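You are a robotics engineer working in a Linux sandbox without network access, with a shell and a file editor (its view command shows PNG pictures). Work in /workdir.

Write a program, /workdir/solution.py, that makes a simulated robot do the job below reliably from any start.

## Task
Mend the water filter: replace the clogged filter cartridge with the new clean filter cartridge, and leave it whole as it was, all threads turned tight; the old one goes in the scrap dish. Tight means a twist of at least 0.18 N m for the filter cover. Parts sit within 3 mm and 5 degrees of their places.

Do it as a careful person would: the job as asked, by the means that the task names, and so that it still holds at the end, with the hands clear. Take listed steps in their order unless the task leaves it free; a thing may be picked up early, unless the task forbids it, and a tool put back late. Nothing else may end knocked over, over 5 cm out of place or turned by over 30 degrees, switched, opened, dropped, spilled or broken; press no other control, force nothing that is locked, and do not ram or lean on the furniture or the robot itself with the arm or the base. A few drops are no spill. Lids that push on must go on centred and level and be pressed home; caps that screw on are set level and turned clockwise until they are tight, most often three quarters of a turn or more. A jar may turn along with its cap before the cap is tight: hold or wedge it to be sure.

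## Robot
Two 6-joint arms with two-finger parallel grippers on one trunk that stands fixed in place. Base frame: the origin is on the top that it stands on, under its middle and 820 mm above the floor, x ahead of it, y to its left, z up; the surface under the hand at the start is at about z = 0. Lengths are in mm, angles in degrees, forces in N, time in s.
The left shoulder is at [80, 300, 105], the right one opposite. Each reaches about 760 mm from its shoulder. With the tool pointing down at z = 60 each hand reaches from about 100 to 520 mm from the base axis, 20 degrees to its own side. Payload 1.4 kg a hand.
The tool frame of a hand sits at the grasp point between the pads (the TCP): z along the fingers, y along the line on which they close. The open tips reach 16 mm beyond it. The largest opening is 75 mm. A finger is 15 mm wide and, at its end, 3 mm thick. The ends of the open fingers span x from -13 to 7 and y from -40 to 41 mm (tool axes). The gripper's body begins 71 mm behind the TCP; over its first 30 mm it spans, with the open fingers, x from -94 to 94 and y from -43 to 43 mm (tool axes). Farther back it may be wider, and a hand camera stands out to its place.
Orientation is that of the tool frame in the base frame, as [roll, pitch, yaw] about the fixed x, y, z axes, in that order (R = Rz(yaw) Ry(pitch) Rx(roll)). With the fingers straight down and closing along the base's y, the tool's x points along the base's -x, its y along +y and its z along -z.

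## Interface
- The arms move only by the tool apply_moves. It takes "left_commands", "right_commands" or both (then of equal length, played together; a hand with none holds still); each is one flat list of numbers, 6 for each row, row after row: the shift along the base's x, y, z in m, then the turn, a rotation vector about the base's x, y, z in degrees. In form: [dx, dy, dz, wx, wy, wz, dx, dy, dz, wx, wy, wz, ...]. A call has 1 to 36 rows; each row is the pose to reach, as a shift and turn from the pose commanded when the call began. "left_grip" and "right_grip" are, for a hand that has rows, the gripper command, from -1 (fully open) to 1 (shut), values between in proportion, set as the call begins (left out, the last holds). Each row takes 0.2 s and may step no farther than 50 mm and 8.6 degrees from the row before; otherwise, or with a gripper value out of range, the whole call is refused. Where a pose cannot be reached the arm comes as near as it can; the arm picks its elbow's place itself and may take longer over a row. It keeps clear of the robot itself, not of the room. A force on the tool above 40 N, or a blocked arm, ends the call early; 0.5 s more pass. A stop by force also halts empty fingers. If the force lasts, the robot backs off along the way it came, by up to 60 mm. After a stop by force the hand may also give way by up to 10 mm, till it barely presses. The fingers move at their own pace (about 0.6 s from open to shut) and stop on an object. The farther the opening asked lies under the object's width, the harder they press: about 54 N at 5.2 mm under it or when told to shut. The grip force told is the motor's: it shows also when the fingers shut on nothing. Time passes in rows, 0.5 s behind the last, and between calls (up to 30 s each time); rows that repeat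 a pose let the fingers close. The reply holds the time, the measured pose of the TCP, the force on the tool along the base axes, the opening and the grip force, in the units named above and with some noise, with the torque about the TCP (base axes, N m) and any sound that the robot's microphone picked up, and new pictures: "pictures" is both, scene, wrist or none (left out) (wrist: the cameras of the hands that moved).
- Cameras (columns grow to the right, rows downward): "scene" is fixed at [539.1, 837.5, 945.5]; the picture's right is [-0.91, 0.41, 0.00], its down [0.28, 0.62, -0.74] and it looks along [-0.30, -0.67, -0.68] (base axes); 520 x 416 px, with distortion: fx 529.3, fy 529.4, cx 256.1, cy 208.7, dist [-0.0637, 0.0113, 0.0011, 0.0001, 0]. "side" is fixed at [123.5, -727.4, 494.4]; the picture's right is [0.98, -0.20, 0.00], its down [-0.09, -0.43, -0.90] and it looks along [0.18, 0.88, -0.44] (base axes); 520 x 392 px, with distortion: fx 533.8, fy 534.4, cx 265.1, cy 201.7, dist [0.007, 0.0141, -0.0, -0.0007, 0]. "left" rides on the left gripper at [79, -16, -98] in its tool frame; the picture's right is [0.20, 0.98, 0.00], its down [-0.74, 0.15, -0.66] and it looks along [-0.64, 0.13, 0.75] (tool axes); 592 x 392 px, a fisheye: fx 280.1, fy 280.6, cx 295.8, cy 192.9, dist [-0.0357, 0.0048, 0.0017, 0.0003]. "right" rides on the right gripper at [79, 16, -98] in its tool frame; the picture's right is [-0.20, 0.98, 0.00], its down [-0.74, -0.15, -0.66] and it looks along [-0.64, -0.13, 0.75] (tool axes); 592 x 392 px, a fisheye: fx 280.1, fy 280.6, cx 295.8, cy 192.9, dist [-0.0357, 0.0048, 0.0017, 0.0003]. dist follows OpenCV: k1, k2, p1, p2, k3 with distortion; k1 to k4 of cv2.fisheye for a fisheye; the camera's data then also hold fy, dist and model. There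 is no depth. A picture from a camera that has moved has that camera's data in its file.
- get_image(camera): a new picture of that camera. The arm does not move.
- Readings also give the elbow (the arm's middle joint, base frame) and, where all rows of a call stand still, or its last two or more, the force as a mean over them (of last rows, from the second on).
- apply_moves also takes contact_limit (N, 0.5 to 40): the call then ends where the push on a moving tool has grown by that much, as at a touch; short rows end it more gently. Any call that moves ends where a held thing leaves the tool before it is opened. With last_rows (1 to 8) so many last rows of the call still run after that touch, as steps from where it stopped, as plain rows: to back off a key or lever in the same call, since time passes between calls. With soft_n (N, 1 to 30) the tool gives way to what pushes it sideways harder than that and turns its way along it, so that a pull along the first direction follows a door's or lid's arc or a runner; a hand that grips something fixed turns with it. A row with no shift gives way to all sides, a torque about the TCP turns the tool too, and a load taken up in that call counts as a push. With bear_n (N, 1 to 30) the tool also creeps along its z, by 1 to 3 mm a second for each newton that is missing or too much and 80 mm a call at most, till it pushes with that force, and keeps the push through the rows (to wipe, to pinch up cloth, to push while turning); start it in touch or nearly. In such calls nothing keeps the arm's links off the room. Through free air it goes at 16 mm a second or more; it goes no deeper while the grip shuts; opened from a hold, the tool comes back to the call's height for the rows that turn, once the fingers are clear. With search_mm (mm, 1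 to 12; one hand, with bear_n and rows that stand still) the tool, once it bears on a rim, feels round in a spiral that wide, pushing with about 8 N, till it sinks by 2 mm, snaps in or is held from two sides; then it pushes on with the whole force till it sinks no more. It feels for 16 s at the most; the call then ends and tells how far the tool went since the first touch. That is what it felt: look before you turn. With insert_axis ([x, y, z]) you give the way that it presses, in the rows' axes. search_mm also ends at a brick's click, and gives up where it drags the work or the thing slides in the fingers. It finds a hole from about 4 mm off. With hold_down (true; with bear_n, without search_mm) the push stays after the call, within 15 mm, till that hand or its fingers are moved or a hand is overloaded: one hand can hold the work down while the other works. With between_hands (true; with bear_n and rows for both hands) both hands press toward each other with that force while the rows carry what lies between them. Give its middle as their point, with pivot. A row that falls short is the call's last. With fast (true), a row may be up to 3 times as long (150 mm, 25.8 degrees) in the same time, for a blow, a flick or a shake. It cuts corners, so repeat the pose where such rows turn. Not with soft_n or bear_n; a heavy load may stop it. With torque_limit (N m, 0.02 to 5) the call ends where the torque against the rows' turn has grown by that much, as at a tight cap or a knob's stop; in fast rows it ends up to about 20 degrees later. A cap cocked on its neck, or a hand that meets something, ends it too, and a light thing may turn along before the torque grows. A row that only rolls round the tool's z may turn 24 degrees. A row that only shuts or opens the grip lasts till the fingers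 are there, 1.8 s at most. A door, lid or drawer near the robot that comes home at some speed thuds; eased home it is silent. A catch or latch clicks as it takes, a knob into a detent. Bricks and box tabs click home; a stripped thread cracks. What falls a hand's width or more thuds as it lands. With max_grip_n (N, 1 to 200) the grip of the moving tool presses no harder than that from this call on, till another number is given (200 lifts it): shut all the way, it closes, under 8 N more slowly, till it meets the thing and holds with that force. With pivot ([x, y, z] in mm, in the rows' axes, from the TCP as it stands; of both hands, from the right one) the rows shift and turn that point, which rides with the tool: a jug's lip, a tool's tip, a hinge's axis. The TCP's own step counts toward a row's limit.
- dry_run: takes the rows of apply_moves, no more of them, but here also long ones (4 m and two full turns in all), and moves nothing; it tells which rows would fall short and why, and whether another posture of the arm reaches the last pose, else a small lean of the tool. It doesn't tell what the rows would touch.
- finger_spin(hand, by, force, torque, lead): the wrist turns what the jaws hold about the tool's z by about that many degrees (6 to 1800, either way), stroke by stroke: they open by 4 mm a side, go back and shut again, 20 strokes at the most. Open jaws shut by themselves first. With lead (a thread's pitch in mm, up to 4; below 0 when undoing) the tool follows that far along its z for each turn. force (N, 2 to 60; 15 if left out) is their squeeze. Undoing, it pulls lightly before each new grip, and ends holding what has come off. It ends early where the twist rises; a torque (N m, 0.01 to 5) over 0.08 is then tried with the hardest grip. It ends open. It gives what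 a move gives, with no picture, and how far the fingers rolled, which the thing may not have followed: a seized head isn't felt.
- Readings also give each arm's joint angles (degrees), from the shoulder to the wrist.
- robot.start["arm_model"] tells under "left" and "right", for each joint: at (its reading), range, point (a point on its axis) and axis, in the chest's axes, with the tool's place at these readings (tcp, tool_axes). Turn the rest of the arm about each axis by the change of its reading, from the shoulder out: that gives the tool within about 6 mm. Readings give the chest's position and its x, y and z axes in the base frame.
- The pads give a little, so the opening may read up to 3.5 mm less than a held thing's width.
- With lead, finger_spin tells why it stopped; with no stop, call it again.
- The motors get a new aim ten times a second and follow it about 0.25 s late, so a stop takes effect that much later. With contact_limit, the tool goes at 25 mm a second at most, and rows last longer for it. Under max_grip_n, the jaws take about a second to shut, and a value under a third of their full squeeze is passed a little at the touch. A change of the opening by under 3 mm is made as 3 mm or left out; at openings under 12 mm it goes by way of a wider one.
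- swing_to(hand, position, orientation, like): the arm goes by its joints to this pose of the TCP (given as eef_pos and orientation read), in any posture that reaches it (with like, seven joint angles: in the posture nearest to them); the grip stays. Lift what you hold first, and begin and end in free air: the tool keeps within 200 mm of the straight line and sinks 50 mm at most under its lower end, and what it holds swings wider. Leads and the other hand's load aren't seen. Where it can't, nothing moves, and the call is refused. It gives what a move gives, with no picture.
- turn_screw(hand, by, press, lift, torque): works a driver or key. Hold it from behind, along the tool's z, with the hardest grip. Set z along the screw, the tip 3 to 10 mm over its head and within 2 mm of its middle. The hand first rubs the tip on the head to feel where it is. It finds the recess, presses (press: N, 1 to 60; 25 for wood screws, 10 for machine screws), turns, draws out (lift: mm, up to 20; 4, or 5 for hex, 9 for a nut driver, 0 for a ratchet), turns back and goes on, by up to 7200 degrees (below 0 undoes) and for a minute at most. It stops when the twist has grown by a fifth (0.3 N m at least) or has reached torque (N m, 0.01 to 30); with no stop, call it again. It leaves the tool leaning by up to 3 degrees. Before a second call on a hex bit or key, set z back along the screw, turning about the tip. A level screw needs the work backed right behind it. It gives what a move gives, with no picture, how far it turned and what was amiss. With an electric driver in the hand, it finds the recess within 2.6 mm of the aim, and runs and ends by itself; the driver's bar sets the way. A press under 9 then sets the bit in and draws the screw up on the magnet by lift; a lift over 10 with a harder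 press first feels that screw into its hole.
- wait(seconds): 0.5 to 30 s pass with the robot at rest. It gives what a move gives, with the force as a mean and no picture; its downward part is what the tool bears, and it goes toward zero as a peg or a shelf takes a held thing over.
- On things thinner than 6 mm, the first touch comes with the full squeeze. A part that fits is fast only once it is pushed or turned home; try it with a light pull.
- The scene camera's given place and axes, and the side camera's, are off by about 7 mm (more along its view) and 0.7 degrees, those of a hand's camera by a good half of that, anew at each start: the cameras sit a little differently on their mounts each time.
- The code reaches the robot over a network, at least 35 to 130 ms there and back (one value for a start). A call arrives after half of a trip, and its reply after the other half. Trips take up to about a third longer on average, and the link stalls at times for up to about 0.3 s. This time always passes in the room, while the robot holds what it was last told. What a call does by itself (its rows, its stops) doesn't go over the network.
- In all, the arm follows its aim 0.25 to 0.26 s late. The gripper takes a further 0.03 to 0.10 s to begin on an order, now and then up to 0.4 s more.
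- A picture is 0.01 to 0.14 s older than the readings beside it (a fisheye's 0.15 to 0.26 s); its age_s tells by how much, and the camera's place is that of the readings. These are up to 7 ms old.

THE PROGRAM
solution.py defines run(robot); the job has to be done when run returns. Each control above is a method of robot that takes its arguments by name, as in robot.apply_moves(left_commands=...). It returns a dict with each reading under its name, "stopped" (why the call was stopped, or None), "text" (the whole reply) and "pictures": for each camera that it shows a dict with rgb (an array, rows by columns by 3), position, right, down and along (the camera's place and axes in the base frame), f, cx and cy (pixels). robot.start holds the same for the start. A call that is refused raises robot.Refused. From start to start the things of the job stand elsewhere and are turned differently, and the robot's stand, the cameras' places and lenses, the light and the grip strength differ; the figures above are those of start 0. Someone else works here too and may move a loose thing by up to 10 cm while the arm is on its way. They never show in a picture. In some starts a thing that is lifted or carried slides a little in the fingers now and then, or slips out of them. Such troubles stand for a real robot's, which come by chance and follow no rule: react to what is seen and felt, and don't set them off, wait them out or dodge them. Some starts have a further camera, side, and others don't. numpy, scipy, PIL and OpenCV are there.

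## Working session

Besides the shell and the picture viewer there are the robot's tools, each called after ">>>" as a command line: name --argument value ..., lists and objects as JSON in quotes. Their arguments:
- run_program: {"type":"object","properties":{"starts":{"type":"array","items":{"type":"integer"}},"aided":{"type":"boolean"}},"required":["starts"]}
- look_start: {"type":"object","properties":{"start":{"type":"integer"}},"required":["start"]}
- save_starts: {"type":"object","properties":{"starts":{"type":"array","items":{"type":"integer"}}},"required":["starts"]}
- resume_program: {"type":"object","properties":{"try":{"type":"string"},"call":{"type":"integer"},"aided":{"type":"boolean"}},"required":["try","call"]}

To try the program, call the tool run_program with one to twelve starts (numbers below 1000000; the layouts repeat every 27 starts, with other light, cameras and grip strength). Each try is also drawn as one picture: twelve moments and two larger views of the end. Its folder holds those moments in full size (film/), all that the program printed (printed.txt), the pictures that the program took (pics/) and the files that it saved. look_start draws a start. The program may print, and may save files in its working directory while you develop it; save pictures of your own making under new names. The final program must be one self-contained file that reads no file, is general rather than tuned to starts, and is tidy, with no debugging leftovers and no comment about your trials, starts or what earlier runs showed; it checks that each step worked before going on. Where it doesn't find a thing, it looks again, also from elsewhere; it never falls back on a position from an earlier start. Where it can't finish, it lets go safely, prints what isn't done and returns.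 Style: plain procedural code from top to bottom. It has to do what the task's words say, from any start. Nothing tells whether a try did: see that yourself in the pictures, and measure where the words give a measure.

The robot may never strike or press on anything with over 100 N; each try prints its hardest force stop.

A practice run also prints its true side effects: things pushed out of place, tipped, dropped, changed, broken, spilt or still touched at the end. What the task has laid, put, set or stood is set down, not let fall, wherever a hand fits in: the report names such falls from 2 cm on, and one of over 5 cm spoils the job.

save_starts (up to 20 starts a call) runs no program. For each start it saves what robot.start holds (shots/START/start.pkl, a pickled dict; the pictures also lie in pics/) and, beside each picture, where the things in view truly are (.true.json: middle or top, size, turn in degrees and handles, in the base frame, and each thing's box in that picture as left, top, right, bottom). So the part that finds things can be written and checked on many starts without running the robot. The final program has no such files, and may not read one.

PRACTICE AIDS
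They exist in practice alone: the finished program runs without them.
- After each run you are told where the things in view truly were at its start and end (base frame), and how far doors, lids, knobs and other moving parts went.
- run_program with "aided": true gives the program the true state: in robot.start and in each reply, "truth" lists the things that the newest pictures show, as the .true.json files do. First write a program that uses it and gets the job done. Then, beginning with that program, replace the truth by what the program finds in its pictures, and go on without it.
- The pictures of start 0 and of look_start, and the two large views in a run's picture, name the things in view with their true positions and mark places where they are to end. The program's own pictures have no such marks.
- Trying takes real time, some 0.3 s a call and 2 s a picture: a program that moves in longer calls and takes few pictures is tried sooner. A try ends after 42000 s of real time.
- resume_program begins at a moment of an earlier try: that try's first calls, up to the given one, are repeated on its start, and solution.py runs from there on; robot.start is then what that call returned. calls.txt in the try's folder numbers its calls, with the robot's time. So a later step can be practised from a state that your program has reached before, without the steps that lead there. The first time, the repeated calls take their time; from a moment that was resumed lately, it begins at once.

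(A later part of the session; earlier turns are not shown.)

```bash
cd /workdir && ls && wc -l src/*.py dev.py && cat src/1_head.py src/2_arm.py src/3_eye.py
```

```text
__pycache__
an1.py
an2.py
an3.py
an4.py
an5.py
an6.py
build.sh
cal.py
dev.py
e1.py
e2.py
e3.py
e4.py
e5.py
e6.py
e7.py
kin.py
lg.sh
lib0.py
mont.py
off.py
pics
plot.py
runs
shots
sm.sh
solution.py
src
start0
t1.py
t2.py
t3.py
t4.py
t5.py
t6.py
t7.py
t8.py
t9.py
tmp
v.py
vis0.py
  120 src/1_head.py
  121 src/2_arm.py
  224 src/3_eye.py
   84 src/4_moves.py
  144 src/5_parts.py
  212 src/6_hands.py
  127 src/7_job.py
   54 dev.py
 1086 total
"""Replace the cartridge of the water filter with the right hand.

The cover is unscrewed and stood aside, the gasket and the strainer are taken off the old cartridge, the cartridges are
swapped, and everything goes back in the reverse order. All places come from the hand's camera.

Lengths are in mm and angles in degrees. Poses are 4 x 4 matrices. Unless said otherwise they are given in the board's
frame: origin on the table under the filter's axis, z up, y along the board towards the end that carries the dish.
"""
import cv2
import numpy as np
from numpy.linalg import inv, norm
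from scipy.ndimage import gaussian_filter1d, map_coordinates
from scipy.spatial.transform import Rotation

# The work board: mat (x from, x to, y from, y to), socket block (half x, half y, top) and pegs (x, y, radius, top).
MAT = (-99.2, 88.8, -197.9, 340.7)
MAT_Z, MAT_MIDDLE = 12.0, (-5.0, 70.0)
BLOCK = (39.3, 43.3, 22.7)
PEGS = ((-25.1, -163.8, 15.0, 29.0), (-77.3, -93.5, 9.0, 29.0))
DISH_HALF, DISH_FLOOR, DISH_TOP = 55.0, 16.0, 32.0

# The filter: heights on its axis, the thread, and the cover's knob.
HOUSING_RADIUS, HOUSING_TOP = 29.0, 64.0
SHUT_Z, THREAD_PITCH = 49.0, 3.0
KNOB_RADIUS, KNOB_HEIGHT = 18.5, 18.0

# The parts, each with its origin in the middle of its underside.
#   seat, entry: its height on the filter's axis, and that of what it must slip over or into on its way there
#   tips, depth, pitch, force: the fingertips' height on it, the length that they grip, their lean and their squeeze
#   face: the ring by which it is sought (colour, inner radius, outer radius, height)
#   rims: round edges (radius, below 0 for a hole's; height; which half shows); walls: (radius, from, to)
#   marks: circles of a known colour (colour, radius, height, whether on a wall); sure: the share of edges that must show
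CARTRIDGE = dict(radius=21.0, height=76.0, seat=30.0, entry=HOUSING_TOP, tips=41.0, depth=19.0, force=30, sure=0.55,
                 rims=((20.7, 59.7, "both"), (20.7, 52.5, "near"), (4.3, 76.0, "far"), (20.8, 0.0, "near")),
                 walls=((4.5, 61.0, 75.0), (20.5, 2.0, 50.0)))
PARTS = {
    "cover": dict(radius=32.0, height=78.0, seat=58.0, entry=HOUSING_TOP, tips=30.0, depth=20.0, pitch=10, force=200,
                  face=("not mat", 0, 32, 56), rims=((-5.0, 78.0, "both"), (32.0, 0.0, "near")),
                  walls=((32.0, 2.0, 50.0),), sure=0.45,
                  marks=(("black", 2.5, 78, False), ("not mat", 25, 58, False), ("not black", 11, 78, False))),
    "gasket": dict(radius=12.5, height=5.0, seat=99.0, entry=106.0, tips=0.5, depth=4.0, pitch=5, force=6,
                   face=("red", 6.5, 12.5, 5), rims=((12.5, 5.0, "far"), (12.5, 0.0, "near"), (-5.5, 5.0, "near")),
                   walls=(), marks=(("red", 9, 5, False),), sure=0.55),
    "strainer": dict(radius=21.0, height=9.0, seat=90.0, entry=106.0, tips=2.5, depth=6.0, pitch=5, force=15,
                     face=("white", 17, 21, 7), walls=(), sure=0.7,
                     rims=((21.2, 9.0, "far"), (21.2, 0.0, "near"), (-19.0, 9.0, "near"), (-5.3, 9.0, "near")),
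                     marks=(("white", 20, 9, False), ("white", 6.7, 9, False))),
    "old cartridge": dict(CARTRIDGE, pitch=35, face=("brown", 0, 17, 25),
                          marks=(("tan", 13, 60, False), ("tan", 21, 56, True), ("brown", 21, 44, True))),
    "new cartridge": dict(CARTRIDGE, pitch=5, face=("blue", 0, 21, 60),
                          marks=(("blue", 13, 60, False), ("blue", 21, 56, True), ("not blue", 21, 44, True))),
}

# The gripper: how far the fingertips lie beyond the TCP, and the widest opening.
TIP = 16.0
FULL_GAP = 75.0
JOINTS = [0, 1, 3, 4, 5, 6]
FINGERS = (((7, -20, -43), (7, -14.7, -31), (7, -6, -2), (7, -2.7, 14.5), (7, 0, 15), (-4.5, 0, 15), (-20, 0, -3),
            (-34.7, 0, -22), (-44, 0, -37), (-55, -10, -71), (7, -30, -71)),
           ((7, 30, -71), (-50, 10, -71), (-37, 0, -40), (-26.4, 0, -25.3), (-16.3, 0, -3.4), (-3.2, 0, 13.7),
            (7, 0, 14.5), (7, 2.5, 14.7), (7, 5.8, -2.9), (7, 11, -20), (7, 20, -43)))

# Turns of the hand away from its easiest direction, in the order of choice, and places to look over the board from.
YAW_CHOICES = (0, 20, -20, 40, -40, 60, -60, 80, -80)
STATIONS = ((-10, -100), (-10, 110), (-70, 200), (60, 20), (-90, -40))

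ARM = {}
EYE = {}
WORK = {}


class Trouble(Exception):
    """A step did not work and could not be put right."""


class Slipped(Exception):
    """The held part has left the fingers."""


# ---------------------------------------------------------------- poses

def shift(x=0.0, y=0.0, z=0.0):
    pose = np.eye(4)
    pose[:3, 3] = x, y, z
    return pose


def turn(x=0.0, y=0.0, z=0.0):
    pose = np.eye(4)
    pose[:3, :3] = cv2.Rodrigues(np.radians(np.array([x, y, z], float)))[0]
    return pose


def twist(six):
    return shift(*six[:3]) @ turn(*six[3:6])


def rotation_vector(matrix):
    return Rotation.from_matrix(matrix[:3, :3]).as_rotvec(degrees=True)


def carry_points(pose, points):
    return np.asarray(points, float) @ pose[:3, :3].T + pose[:3, 3]


def blend(first, last, share):
    """The pose that lies this share of the way from first to last."""
    pose = turn(*share * rotation_vector(last[:3, :3] @ first[:3, :3].T)) @ first
    pose[:3, 3] = first[:3, 3] + share * (last[:3, 3] - first[:3, 3])
    return pose


def lean_of(pose):
    return np.degrees(np.arccos(np.clip(pose[2, 2], -1, 1)))


def wrap(angle, period=360.0):
    return (angle + period / 2) % period - period / 2


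# ---------------------------------------------------------------- the arm, in its own readings

def set_up_arm(robot):
    model = robot.start["arm_model"]["right"]
    chest = np.array(robot.start["chest position"])
    axes = np.array(model["axis"])[JOINTS]
    left, _, right = np.linalg.svd(np.array(model["tool_axes"]).T)
    tool = shift(*(np.array(model["tcp"]) + chest))
    tool[:3, :3] = left @ right
    ARM.clear()
    ARM.update(at=np.array(model["at"])[JOINTS], range=np.array(model["range"])[JOINTS], tool=tool,
               axes=axes / norm(axes, axis=1)[:, None], points=np.array(model["point"])[JOINTS] + chest,
               lag=np.array([0.4, 1.2, 0.95, 0.8, 0.8, 0.65]), lead=np.zeros(3))
    ARM["range"][2, 0] = max(ARM["range"][2, 0], 35.0)
    take_readings(robot.start)
    ARM["command"] = ARM["joints"].copy()


def forward(joints, slopes=False):
    """The tool's pose in the base frame, and if asked its change for each degree of each joint."""
    pose, axes, points = np.eye(4), [], []
    for axis, point, angle in zip(ARM["axes"], ARM["points"], joints - ARM["at"]):
        axes.append(pose[:3, :3] @ axis)
        points.append(pose[:3, :3] @ point + pose[:3, 3])
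        link = turn(*axis * angle)
        link[:3, 3] = point - link[:3, :3] @ point
        pose = pose @ link
    pose = pose @ ARM["tool"]
    if not slopes:
        return pose
    return pose, np.vstack([np.radians(np.cross(axes, pose[:3, 3] - np.array(points))).T, np.array(axes).T])


def inverse(pose, joints):
    """The joint angles near the given ones that bring the tool to a pose of the base frame, or None."""
    joints = np.array(joints, float)
    for _ in range(40):
        now, slopes = forward(joints, True)
        error = np.r_[pose[:3, 3] - now[:3, 3], rotation_vector(pose[:3, :3] @ now[:3, :3].T)]
        if norm(error) < 0.005:
            return joints
        step = np.linalg.solve(slopes.T @ slopes + 1e-4 * np.eye(6), slopes.T @ error)
        joints += step * min(1.0, 20.0 / np.abs(step).max())
    return None


def take_readings(reply):
    pose = shift(*reply["right_eef_pos"])
    pose[:3, :3] = Rotation.from_euler("xyz", reply["right_orientation"], degrees=True).as_matrix()
    read = np.array(reply["right_joint angles"])[JOINTS]
    solved = inverse(pose, read)
    ARM.update(reply=reply, pose=pose, joints=read if solved is None else solved, gap=reply["right_finger_gap"])


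def send(robot, commands, **options):
    """Play joint commands as rows. Tells whether all of them ran."""
    steps = [ARM["command"]]
    for command in commands:
        last = steps[-1]
        first, second = forward(last), forward(command)
        spin = rotation_vector(inv(first) @ second)
        count = int(max(norm(second[:3, 3] - first[:3, 3]) / 45, norm(spin) / 8)) + 1
        steps += [last + (command - last) * (k + 1) / count for k in range(count)]
    steps = steps[1:]
    while steps:
        origin, rows = forward(ARM["command"]), []
        for command in steps[:36]:
            pose = forward(command)
            spin = rotation_vector(pose[:3, :3] @ origin[:3, :3].T)
            if norm(spin) > 170:
                break
            rows.append(np.r_[(pose[:3, 3] - origin[:3, 3]) / 1000, spin])
        reply = robot.apply_moves(right_commands=np.ravel(rows).tolist(), **options)
        take_readings(reply)
        ARM["command"], steps = np.array(steps[len(rows) - 1]), steps[len(rows):]
        if reply["stopped"] or "out of reach" in reply["text"]:
            ARM["command"] = ARM["joints"].copy()
            return False
    return True


def pause(robot):
    take_readings(robot.wait(seconds=0.5))


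def follow(robot, path, free=True, **options):
    """Run the joints through a path, each led by as much as its friction holds it back. In free air, learn that lag."""
    track = np.vstack([ARM["joints"], path])
    travel = np.diff(track, axis=0)
    side = np.clip((travel + np.vstack([travel[1:], travel[-1:]])) / 0.1, -1, 1)
    last_way = track[-1] - track[-4]
    side[-2:] = np.clip(last_way / 0.1, -1, 1)
    shoulder_load = [min(-forward(joints, True)[1][2, 1], 7.7) / 6 for joints in path]
    side[:, 1] *= shoulder_load
    done = send(robot, path + side * ARM["lag"], **options)
    lost = "left the tool" in ARM["reply"]["text"]
    ARM["stop"] = ARM["reply"]["stopped"]
    pause(robot)
    if WORK["held"] and (lost or ARM["gap"] < 2 * PARTS[WORK["held"]]["radius"] - 8):
        raise Slipped
    if done and free:
        ARM["lag"] += 0.12 * (np.abs(last_way) > 0.3) * side[-1] * np.clip(track[-1] - ARM["joints"], -0.6, 0.6)
    return done


def eased(count):
    """Shares of a way for so many rows, with a gentle beginning and end."""
    share = np.arange(1, count + 1) / count
    return share - 0.6 * np.sin(2 * np.pi * share) / (2 * np.pi)


def set_gap(robot, gap, force=200):
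    """Move the fingers, with the joints slack in the middle of their friction, and wait till they stand."""
    send(robot, [ARM["joints"]] * 3, right_grip=float(np.clip(1 - 2 * gap / FULL_GAP, -1, 1)), max_grip_n=force)
    for _ in range(8):
        before = ARM["gap"]
        pause(robot)
        if abs(ARM["gap"] - before) < 0.3:
            break


# ---------------------------------------------------------------- the hand's camera

def set_up_eye(robot):
    """Begin the estimate of 24 errors: the board's pose, the joints' zeros, the camera's mount and the joints' play."""
    picture = robot.start["pictures"]["right"]
    left, _, right = np.linalg.svd(np.array([picture["right"], picture["down"], picture["along"]]).T)
    camera = shift(*picture["position"])
    camera[:3, :3] = left @ right
    spread = [15, 15, 1, 0.2, 0.2, 3] + [1.5] * 6 + [3, 3, 3, 0.6, 0.6, 0.6] + [0.2] * 6
    EYE.clear()
    EYE.update(lens=picture, mount=inv(ARM["pose"]) @ camera, board=np.eye(4), errors=np.zeros(24),
               doubt=np.diag(np.square(spread, dtype=float)), mat=np.array([115.0, 138.0, 138.0]))


def tool_pose(joints, errors=None):
    errors = EYE["errors"] if errors is None else errors
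    return inv(EYE["board"] @ twist(errors[:6])) @ forward(joints + errors[6:12] + errors[18:])


def camera_mount(errors=None):
    return EYE["mount"] @ twist((EYE["errors"] if errors is None else errors)[12:18])


def to_pixels(camera, points):
    lens = EYE["lens"]
    x, y, z = np.moveaxis(carry_points(inv(camera), points), -1, 0)
    radius = np.hypot(x, y) + 1e-9
    angle = np.arctan2(radius, z)
    scale = angle * np.polyval(np.r_[lens["dist"][::-1], 1.0], angle ** 2) / radius
    return np.stack([lens["cx"] + lens["f"] * scale * x, lens["cy"] + lens["fy"] * scale * y], axis=-1)


def sample(image, pixels):
    if image.ndim == 3:
        return np.stack([sample(image[..., k], pixels) for k in range(3)], axis=-1)
    return map_coordinates(image, [pixels[..., 1], pixels[..., 0]], order=1, mode="constant")


def ramp(value, low, high):
    return np.clip((value - low) / (high - low), 0.0, 1.0)


def strokes(corners, step):
    """Points along a chain of straight lines, each paired with one a little farther on."""
    corners, points = np.array(corners, float), []
    for first, last in zip(corners, corners[1:]):
        count = max(1, int(norm(last - first) / step))
        on = first + ((np.arange(count) + 0.5) / count)[:, None] * (last - first)
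        points.append([on, on + 0.1 * (last - first) / norm(last - first)])
    return np.concatenate(points, axis=1)


def circle(radius, z, count=60):
    angles = -np.arange(count) * 2 * np.pi / count - np.array([[0.0], [0.01]])
    return np.stack([radius * np.cos(angles), radius * np.sin(angles), z + 0 * angles], axis=-1)


def finger_outlines(gap):
    """The two fingers' outlines in the tool frame, as the camera sees them."""
    return [np.array(corners) + [0, side * gap / 2, 0] for side, corners in zip((-1, 1), FINGERS)]


def colour_maps(view):
    """How much each pixel looks like each thing, with the mat as the measure of light and colour."""
    xs, ys = np.meshgrid(np.linspace(MAT[0] + 8, MAT[1] - 8, 24), np.linspace(MAT[2] + 8, MAT[3] - 8, 70))
    pixels = to_pixels(view["camera"], np.stack([xs, ys, MAT_Z + 0 * xs], axis=-1))
    seen = sample(view["raw"], pixels)[sample(view["open"], pixels) > 0.99] + 10
    tint = np.log(seen / EYE["mat"])
    seen = seen[(np.ptp(tint, axis=1) < 0.25) & (np.abs(tint[:, 1]) < 0.9)]
    if len(seen) > 40:
        EYE["mat"] = np.median(seen, axis=0)
    view["rgb"] = (view["raw"] + 10) / EYE["mat"]
    red, light, blue = np.moveaxis(np.log(view["rgb"]), -1, 0)
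    red, blue = red - light, blue - light
    mat = ramp(np.hypot(red, blue), 0.24, 0.14) * ramp(light, -1.0, -0.7) * ramp(light, 0.45, 0.3)
    maps = dict(mat=mat, dark=ramp(light, -0.3, -0.55), black=ramp(light, -1.2, -1.7),
                brown=ramp(light, -0.55, -0.85) * ramp(red, 0.3, 0.45) * ramp(red, 0.95, 0.8),
                wood=ramp(red - blue, 0.3, 0.5) * ramp(light, -0.6, -0.3),
                red=ramp(red, 0.8, 1.05) * ramp(blue, -0.6, -0.4),
                blue=ramp(blue - red, 0.3, 0.6),
                white=ramp(light + blue, -0.3, 0.2) * ramp(red - blue, 0.65, 0.45) * ramp(red, 0.03, 0.1),
                tan=ramp(red - blue, 0.3, 0.5) * ramp(red, 1.2, 0.95),
                yellow=ramp(-blue, 0.55, 0.8) * ramp(red, 0.45, 0.33) * ramp(light, -0.1, 0.15))
    maps.update({"not " + colour: 1 - share for colour, share in maps.items()})
    slope = np.hypot(*(norm(cv2.Sobel(view["rgb"], -1, *order), axis=2) for order in ((1, 0), (0, 1))))
    view.update(maps, contrast=cv2.GaussianBlur(np.sqrt(np.minimum(slope, 1.5)), (0, 0), 0.8) * view["clear"])


def take_view(robot):
    raw = robot.get_image(camera="right")["pictures"]["right"]["rgb"].astype(float)
    return make_view(raw)


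def make_view(raw):
    rows, columns = np.indices(raw.shape[:2])
    clear = (np.hypot(columns - EYE["lens"]["cx"], rows - EYE["lens"]["cy"]) < 288) & (rows < 305)
    clear = np.pad(clear[3:-3, 3:-3], 3).astype(np.uint8)
    for outline in finger_outlines(ARM["gap"]):
        corners = to_pixels(camera_mount(), strokes(outline, 3)[0]).round().astype(np.int32)
        cv2.fillPoly(clear, [corners], 0)
        cv2.polylines(clear, [corners], True, 0, 5)
    unhidden = clear.copy()
    if WORK.get("held"):
        part = PARTS[WORK["held"]]
        rims = np.vstack([circle(part["radius"] + 3, z)[0] for z in (-2, min(part["height"], 60) + 4)])
        corners = to_pixels(camera_mount(), carry_points(WORK["in hand"], rims)).round().astype(np.int32)
        cv2.fillConvexPoly(unhidden, cv2.convexHull(corners), 0)
    view = dict(raw=raw, clear=clear.astype(float), open=unhidden.astype(float),
                camera=tool_pose(ARM["joints"]) @ camera_mount())
    colour_maps(view)
    return view


def find_edges(view, looks, outline, reach):
    """Seek across an outline for a step between looks, a list of pairs of maps for its inner and its outer side.

    Gives the edges, their normals, and which of them are good."""
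    along = outline[1] - outline[0]
    normals = np.c_[along[:, 1], -along[:, 0]] / (norm(along, axis=1)[:, None] + 1e-12)
    steps = np.arange(-reach - 3, reach + 3.1, 0.5)
    line = outline[0][:, None] + steps[None, :, None] * normals[:, None]
    slope = norm(gaussian_filter1d(sample(view["rgb"], line), 1.5, axis=1, order=1), axis=2)
    before, after = np.roll(slope, 1, axis=1), np.roll(slope, -1, axis=1)
    merit = sum(np.roll(sample(inner, line), 3, axis=1) * np.roll(sample(outer, line), -4, axis=1)
                for inner, outer in looks)
    merit *= (slope >= before) & (slope > after) & (np.abs(steps) <= reach)
    merit *= ramp(slope, 0.01, 0.08) * (1 - 0.4 * np.abs(steps) / reach)
    best = np.arange(len(line)), merit.argmax(axis=1)
    bend = np.minimum(before[best] - 2 * slope[best] + after[best], -1e-9)
    offsets = steps[best[1]] + 0.25 * np.clip((before[best] - after[best]) / bend, -1, 1)
    return outline[0] + offsets[:, None] * normals, normals, merit[best] > 0.12


def fit_outline(view, looks, draw, mean, doubt, reaches, noise=0.6):
    """Bring an outline onto the picture's edges. draw(values) gives its pixels; mean and doubt are the prior.

    Gives the values, their covariance, and which of the outline's points lie on an edge."""
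    values, prior = np.array(mean, float), inv(doubt)
    for reach in reaches:
        edges, normals, good = find_edges(view, looks, draw(values), reach)
        for _ in range(3):
            tries = values + np.vstack([np.zeros(len(values)), 0.01 * np.eye(len(values))])
            misses = np.array([((draw(each)[0] - edges) * normals).sum(axis=1) for each in tries])
            slopes = (misses[1:] - misses[0]) / 0.01
            weights = good / (1 + (misses[0] / (0.2 * reach)) ** 2) / max(noise, 0.15 * reach) ** 2
            information = prior + (slopes * weights) @ slopes.T
            values -= np.linalg.solve(information, slopes @ (weights * misses[0]) + prior @ (values - mean))
    return values, inv(information), good & (np.abs(misses[0]) < 1.0)


def top_view(camera, image, z, xs, ys):
    grid = np.meshgrid(xs, ys, [z], indexing="ij")
    return sample(image, to_pixels(camera, np.stack(grid, axis=-1)[:, :, 0]))


def fit_fingers(view):
    """Correct the camera's mount by where the fingers show. Tells whether both were seen well."""
    outlines = [strokes(outline, 1.0) for outline in finger_outlines(ARM["gap"])]
    outlines = [outline[:, outline[0, :, 2] > -22] for outline in outlines]
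    points = np.concatenate(outlines, axis=1)
    errors, doubt, good = fit_outline(view, [(view["dark"], view["not dark"])],
                                      lambda errors: to_pixels(camera_mount(errors), points),
                                      EYE["errors"], EYE["doubt"], (24, 16, 10, 5, 3, 2), noise=1.0)
    seen = min(part.mean() for part in np.split(good, [outlines[0].shape[1]])) > 0.6
    if seen:
        EYE.update(errors=errors, doubt=doubt)
    return seen


def board_outline(camera):
    """The borders of the mat: the board's rim, and the outline of the block as seen from the camera."""
    (x0, x1, y0, y1), (x, y, top) = MAT, BLOCK
    parts = [strokes([(x0, y0, MAT_Z), (x0, y1, MAT_Z), (x1, y1, MAT_Z), (x1, y0, MAT_Z), (x0, y0, MAT_Z)], 5)]
    corners = [(-x, -y), (x, -y), (x, y), (-x, y), (-x, -y)]
    facing = [camera[1, 3] < -y, camera[0, 3] > x, camera[1, 3] > y, camera[0, 3] < -x]
    for first, last, faces in zip(corners, corners[1:], facing):
        z = MAT_Z if faces else top
        parts.append(strokes([(*first, z), (*last, z)], 4))
    return np.concatenate(parts, axis=1)


def fit_board(view, reaches):
    """Correct the errors by where the mat's borders show. Tells whether enough of them was seen."""
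    mean, doubt = EYE["errors"].copy(), EYE["doubt"].copy()
    mean[18:] = doubt[18:] = doubt[:, 18:] = 0
    doubt += np.diag(np.square([0.5, 0.5, 0.1, 0.03, 0.03, 0.1] + [0.02] * 6 + [0.0] * 6 + [0.2] * 6))
    points = board_outline(view["camera"])
    points = points[:, sample(view["open"], to_pixels(view["camera"], points[0])) > 0.5]
    errors, doubt, good = fit_outline(
        view, [(view["mat"] * view["open"], view["wood"] * view["open"])],
        lambda errors: to_pixels(tool_pose(ARM["joints"], errors) @ camera_mount(errors), points),
        mean, doubt, reaches)
    view["share"] = good.sum(), len(good)
    if good.sum() < max(25, 0.3 * len(good)):
        return False
    EYE.update(errors=errors, doubt=doubt)
    view["camera"] = tool_pose(ARM["joints"]) @ camera_mount()
    return True


def find_board(view):
    """Search the table for the mat with its block. Tells whether it was found."""
    camera, step, best = forward(ARM["joints"]) @ camera_mount(), 4.0, (0.0, None)
    blueness = np.clip(np.log((view["raw"][..., 2] + 10) / (view["raw"][..., 0] + 10)) + 0.25, -0.25, 0.25)
    xs, ys = np.arange(MAT[0] - 20, MAT[1] + 20, step), np.arange(MAT[2] - 20, MAT[3] - 120, step)
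    x, y = np.meshgrid(xs, ys, indexing="ij")
    pattern = np.where((x > MAT[0]) & (x < MAT[1]) & (y > MAT[2]), 1.0, -1.0)
    pattern[(np.abs(x) < BLOCK[0]) & (np.abs(y) < BLOCK[1])] = -1.0
    for yaw in range(-30, 31, 2):
        table = top_view(turn(z=-yaw) @ camera, blueness * view["clear"], MAT_Z,
                         np.arange(-100, 700, step), np.arange(-600, 500, step))
        scores = cv2.matchTemplate(table.astype(np.float32), pattern.astype(np.float32), cv2.TM_CCOEFF_NORMED)
        row, column = np.unravel_index(scores.argmax(), scores.shape)
        if scores.max() > best[0]:
            best = scores.max(), turn(z=yaw) @ shift(row * step - 100 - xs[0], column * step - 600 - ys[0])
    view["score"] = best[0]
    if best[0] < 0.35:
        return False
    EYE["board"] = best[1]
    view["camera"] = tool_pose(ARM["joints"]) @ camera_mount()
    colour_maps(view)
    return fit_board(view, (16, 10, 6, 3, 2))
```

```bash
cd /workdir && cat src/4_moves.py src/5_parts.py
```

```text
# ---------------------------------------------------------------- moves in the board's frame

def hand_pose(point, yaw, pitch):
    """The tool at a point, fingers down and leaning by pitch towards the direction yaw."""
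    return shift(*point) @ turn(z=yaw) @ turn(y=180 - pitch)


def tool_now():
    return tool_pose(ARM["joints"])


def outward(point):
    """The direction from the arm's first joint to a point."""
    way = np.array(point[:2]) - carry_points(inv(EYE["board"]), ARM["points"][0])[:2]
    return np.degrees(np.arctan2(way[1], way[0]))


def joints_for(pose, near=None):
    """The readings at which the tool truly has this pose, or None if it is out of reach."""
    errors = EYE["errors"]
    offsets = errors[6:12] + errors[18:]
    joints = inverse(EYE["board"] @ twist(errors[:6]) @ pose, (ARM["at"] if near is None else near) + offsets)
    if joints is None:
        return None
    joints -= offsets
    return joints if (joints > ARM["range"][:, 0] + 2.5).all() and (joints < ARM["range"][:, 1] - 2.5).all() else None


def leaning_reach(pose, near):
    """Like joints_for, but the tool leans outward as far as it must to get there."""
    place, yaw = shift(*pose[:3, 3]), outward(pose[:3, 3])
    for lean in range(26):
        joints = joints_for(place @ turn(z=yaw) @ turn(y=-lean) @ turn(z=-yaw) @ inv(place) @ pose, near)
        if joints is not None:
            return joints
    raise Trouble("a place is out of the arm's reach")


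def move(robot, pose, step=14.0, **options):
    """Go straight to a pose, about step mm a row. Tells whether the move ran to its end."""
    first, path = tool_now(), [ARM["joints"]]
    angle = norm(rotation_vector(inv(first) @ pose))
    for share in eased(int(max(4, norm(pose[:3, 3] - first[:3, 3]) / step, 3 * angle / step)) + 1):
        path.append(leaning_reach(blend(first, pose, share), path[-1]))
    return follow(robot, path[1:], **options)


def trim(robot, point, goal, across, up):
    """Bring a point of the tool to a goal, to within across and up, with the shoulder and two joints of the wrist.

    The joints stick and then jump, so one that is off draws back and comes again. The others stay put."""
    used, off = np.eye(6)[[1, 3, 4]], np.zeros(3, bool)
    for attempt in range(10):
        joints = ARM["joints"]
        now = carry_points(tool_pose(joints), point)
        slopes = np.array([carry_points(tool_pose(joints + each), point) - now for each in used])
        angles = np.linalg.solve(slopes.T, goal - now)
        ARM["lead"] = np.clip(ARM["lead"] + 0.3 * off * angles, -0.5, 0.5)
        off = np.abs(angles) * norm(slopes, axis=1) > np.array([up, across, across]) * (1 + 0.1 * attempt)
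        say("   trim", now - goal, off, ARM["lead"])
        if not off.any():
            break
        aim = joints + (off * (angles + ARM["lead"])) @ used
        follow(robot, aim - np.outer([1, 1, 1, 0.6, 0.25, 0], (off * [0.6, 1.0, 0.8]) @ used), free=False)


def shoulder_turn(joints, depth):
    """The change of the joints that lowers the tool by depth with the shoulder alone."""
    return np.eye(6)[1] * depth / -forward(joints, True)[1][2, 1]


def sink(robot, depth, **options):
    """Lower the tool with the shoulder alone, so that the other joints stay put."""
    path = ARM["joints"] + np.outer(eased(int(abs(depth) / 3) + 3), shoulder_turn(ARM["joints"], depth))
    follow(robot, path, free=False, **options)


def look(robot):
    """Take a picture and correct the hand's pose by it."""
    view = take_view(robot)
    view["placed"] = fit_board(view, (8, 4, 2)) or fit_board(view, (24, 14, 8, 4, 2))
    return view


# ---------------------------------------------------------------- finding the parts

def out_of_housing(points):
    return (norm(points[:, :2], axis=1) > HOUSING_RADIUS - 3) | (points[:, 2] > HOUSING_TOP + 6)


def part_outline(name, pose, camera):
    """The edges of a part that the camera can see, in the part's frame."""
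    part, edges = PARTS[name], []
    *eye, eye_height = carry_points(inv(pose), camera[:3, 3])
    for radius, z, half in part["rims"]:
        points = circle(abs(radius), z, int(1.6 * abs(radius)) + 20)[::1 if radius * (eye_height - z) > 0 else -1]
        near = (points[0, :, :2] * (eye - points[0, :, :2])).sum(axis=1) > 0
        if eye_height < z:
            half = "near" if z else "both"
        edges.append(points if half == "both" else points[:, near == (half == "near")])
    for radius, low, high in part["walls"]:
        for side in (-1, 1) if norm(eye) > 1.2 * radius else ():
            angle = np.arctan2(eye[1], eye[0]) + side * np.arccos(radius / norm(eye))
            ends = [(radius * np.cos(angle), radius * np.sin(angle), z) for z in (low, high)]
            edges.append(strokes(ends[::-side], 3.5))
    if name == "cover":
        top = circle(KNOB_RADIUS, part["height"], 6)[0]
        for first, last in zip(top, np.roll(top, -1, axis=0)):
            middle, down = (first + last)[:2] / 2, [0, 0, -KNOB_HEIGHT]
            facing = middle @ (eye - middle) > 0.15 * norm(middle) * norm(eye - middle)
            edges.append(strokes([first, last, last + down, first + down, first] if facing else [first, last], 2.5))
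    edges = np.concatenate(edges, axis=1)
    return edges[:, out_of_housing(carry_points(pose, edges[0]))]


def colour_match(view, name, pose, steps):
    """How well the colours of a part's marks show, by the worst and the mean of them, for each shift of its pose."""
    eye, shares = carry_points(inv(pose), view["camera"][:3, 3]), []
    for colour, radius, z, on_wall in PARTS[name]["marks"]:
        points = circle(radius, z, 16)[0]
        normals = points * [1, 1, 0] / radius if on_wall else [0, 0, 1]
        points = carry_points(pose, points[(normals * (eye - points)).sum(axis=1) > 0.25 * norm(eye - points, axis=1)])
        if out_of_housing(points).any():
            pixels = to_pixels(view["camera"], points[out_of_housing(points)] + steps[:, None])
            clear = sample(view["clear"], pixels)
            shares.append(((sample(view[colour], pixels) * clear).sum(axis=1) + 0.1) / (clear.sum(axis=1) + 0.25))
    return (np.min(shares, axis=0) + np.mean(shares, axis=0)) / 2 if shares else np.zeros(len(steps))


def grid(x, y, z, step):
    """Shifts of up to so much either way."""
    return np.mgrid[-x:x + 0.01:step, -y:y + 0.01:step, -z:z + 0.01:step].reshape(3, -1).T


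def best_guess(view, name, poses, steps):
    """Of these poses, shifted by steps, the one at which a part's edges lie on the most contrast and its colours show."""
    best = (-1.0, poses[0])
    for pose in poses:
        points = carry_points(pose, part_outline(name, pose, view["camera"])[0])
        scores = sample(view["contrast"], to_pixels(view["camera"], points + steps[:, None])).sum(axis=1)
        scores = scores / (len(points) + 1) + 0.25 * colour_match(view, name, pose, steps)
        if scores.max() > best[0]:
            best = scores.max(), shift(*steps[scores.argmax()]) @ pose
    return best[1]


def fit_part(view, name, pose, spread, frame=None):
    """Fit a part that may be off by spread: three shifts and three turns in a frame.

    Gives its pose, and a merit that is above 0 if this is the part."""
    part, frame = PARTS[name], shift(*pose[:3, 3]) if frame is None else frame
    outline = part_outline(name, pose, view["camera"])

    def placed(values):
        return frame @ twist(values) @ inv(frame) @ pose

    def draw(values):
        return to_pixels(view["camera"], carry_points(placed(values), outline))

    colour, clear = view[part["face"][0]], view["clear"]
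    looks = [(0.4 * clear, clear), (0.6 * colour * clear, (1 - colour) * clear)]
    values, _, good = fit_outline(view, looks, draw, np.zeros(6), np.diag(np.square(spread) + 1e-6), (4, 3, 2))
    share = good.sum() / max((sample(clear, draw(values)[0]) > 0.5).sum(), 0.6 * len(good), 20)
    colours = colour_match(view, name, placed(values), np.zeros((1, 3)))[0]
    view["debug"] = share, colours
    return placed(values), min(share - part["sure"], colours - 0.5)


def matches(view, colour, z, inside, outside, near, within):
    """Places on a level where a colour fills the pattern inside and not the one outside, the likeliest first."""
    half = len(inside) // 2
    steps = 2.0 * np.arange(-within // 2 - half, within // 2 + half + 1)
    table = top_view(view["camera"], (2 * view[colour] - 1) * view["open"], z, near[0] + steps, near[1] + steps)
    pattern = (inside / inside.sum() - outside / outside.sum()) / 2
    scores = cv2.matchTemplate(table.astype(np.float32), pattern.astype(np.float32), cv2.TM_CCORR)
    found = []
    while len(found) < 5 and scores.max() > 0.3:
        row, column = np.unravel_index(scores.argmax(), scores.shape)
        found.append((near[0] + steps[row + half], near[1] + steps[column + half]))
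        scores[max(row - 8, 0):row + 9, max(column - 8, 0):column + 9] = -1
    return found


def spot_dish(view):
    """Note the dish's place, if it shows."""
    half = int(DISH_HALF / 2) + 10
    square = 2 * np.abs(np.mgrid[-half:half + 1, -half:half + 1]).max(axis=0)
    found = matches(view, "yellow", DISH_TOP - 2, square < DISH_HALF, square > DISH_HALF + 4, MAT_MIDDLE, 340)
    if found:
        WORK["dish"] = np.array(found[0])


def ground(x, y):
    """The height of what a thing would stand on at a place."""
    if np.hypot(x, y) < HOUSING_RADIUS + 8:
        return HOUSING_TOP
    if abs(x) < BLOCK[0] and abs(y) < BLOCK[1]:
        return BLOCK[2]
    if "dish" in WORK and np.abs(WORK["dish"] - (x, y)).max() < DISH_HALF:
        return DISH_FLOOR
    return MAT_Z if MAT[0] - 6 < x < MAT[1] + 6 and MAT[2] - 6 < y < MAT[3] + 6 else 0.0


def spot_at(view, name, pose, rise=0.0):
    """Seek a part within some mm of a pose, and up to about rise off its height. Gives its pose and merit."""
    yaws = range(-30, 30, 6) if name == "cover" else (0,)
    guess = best_guess(view, name, [pose @ turn(z=yaw) for yaw in yaws], grid(8, 8, 0, 0.8))
    return fit_part(view, name, guess, [2, 2, rise, 0.5, 0.5, 5 * (name == "cover")])


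def spot_standing(view, name, levels, near=MAT_MIDDLE, within=360):
    """Seek a part that stands upright on one of these levels. Gives its pose and merit."""
    colour, inner, outer, height = PARTS[name]["face"]
    half = int(PARTS[name]["radius"] / 2) + 6
    radius = 2 * np.hypot(*np.mgrid[-half:half + 1, -half:half + 1])
    inside, outside = (radius >= inner) & (radius <= outer), np.abs(radius - PARTS[name]["radius"] - 6.5) < 3.5
    best = (None, 0.0)
    for level in levels:
        for x, y in matches(view, colour, level + height, inside, outside, near, within):
            if ground(x, y) == level:
                best = max(best, spot_at(view, name, shift(x, y, level)), key=merit_of)
    return best


def merit_of(found):
    return found[1]
```

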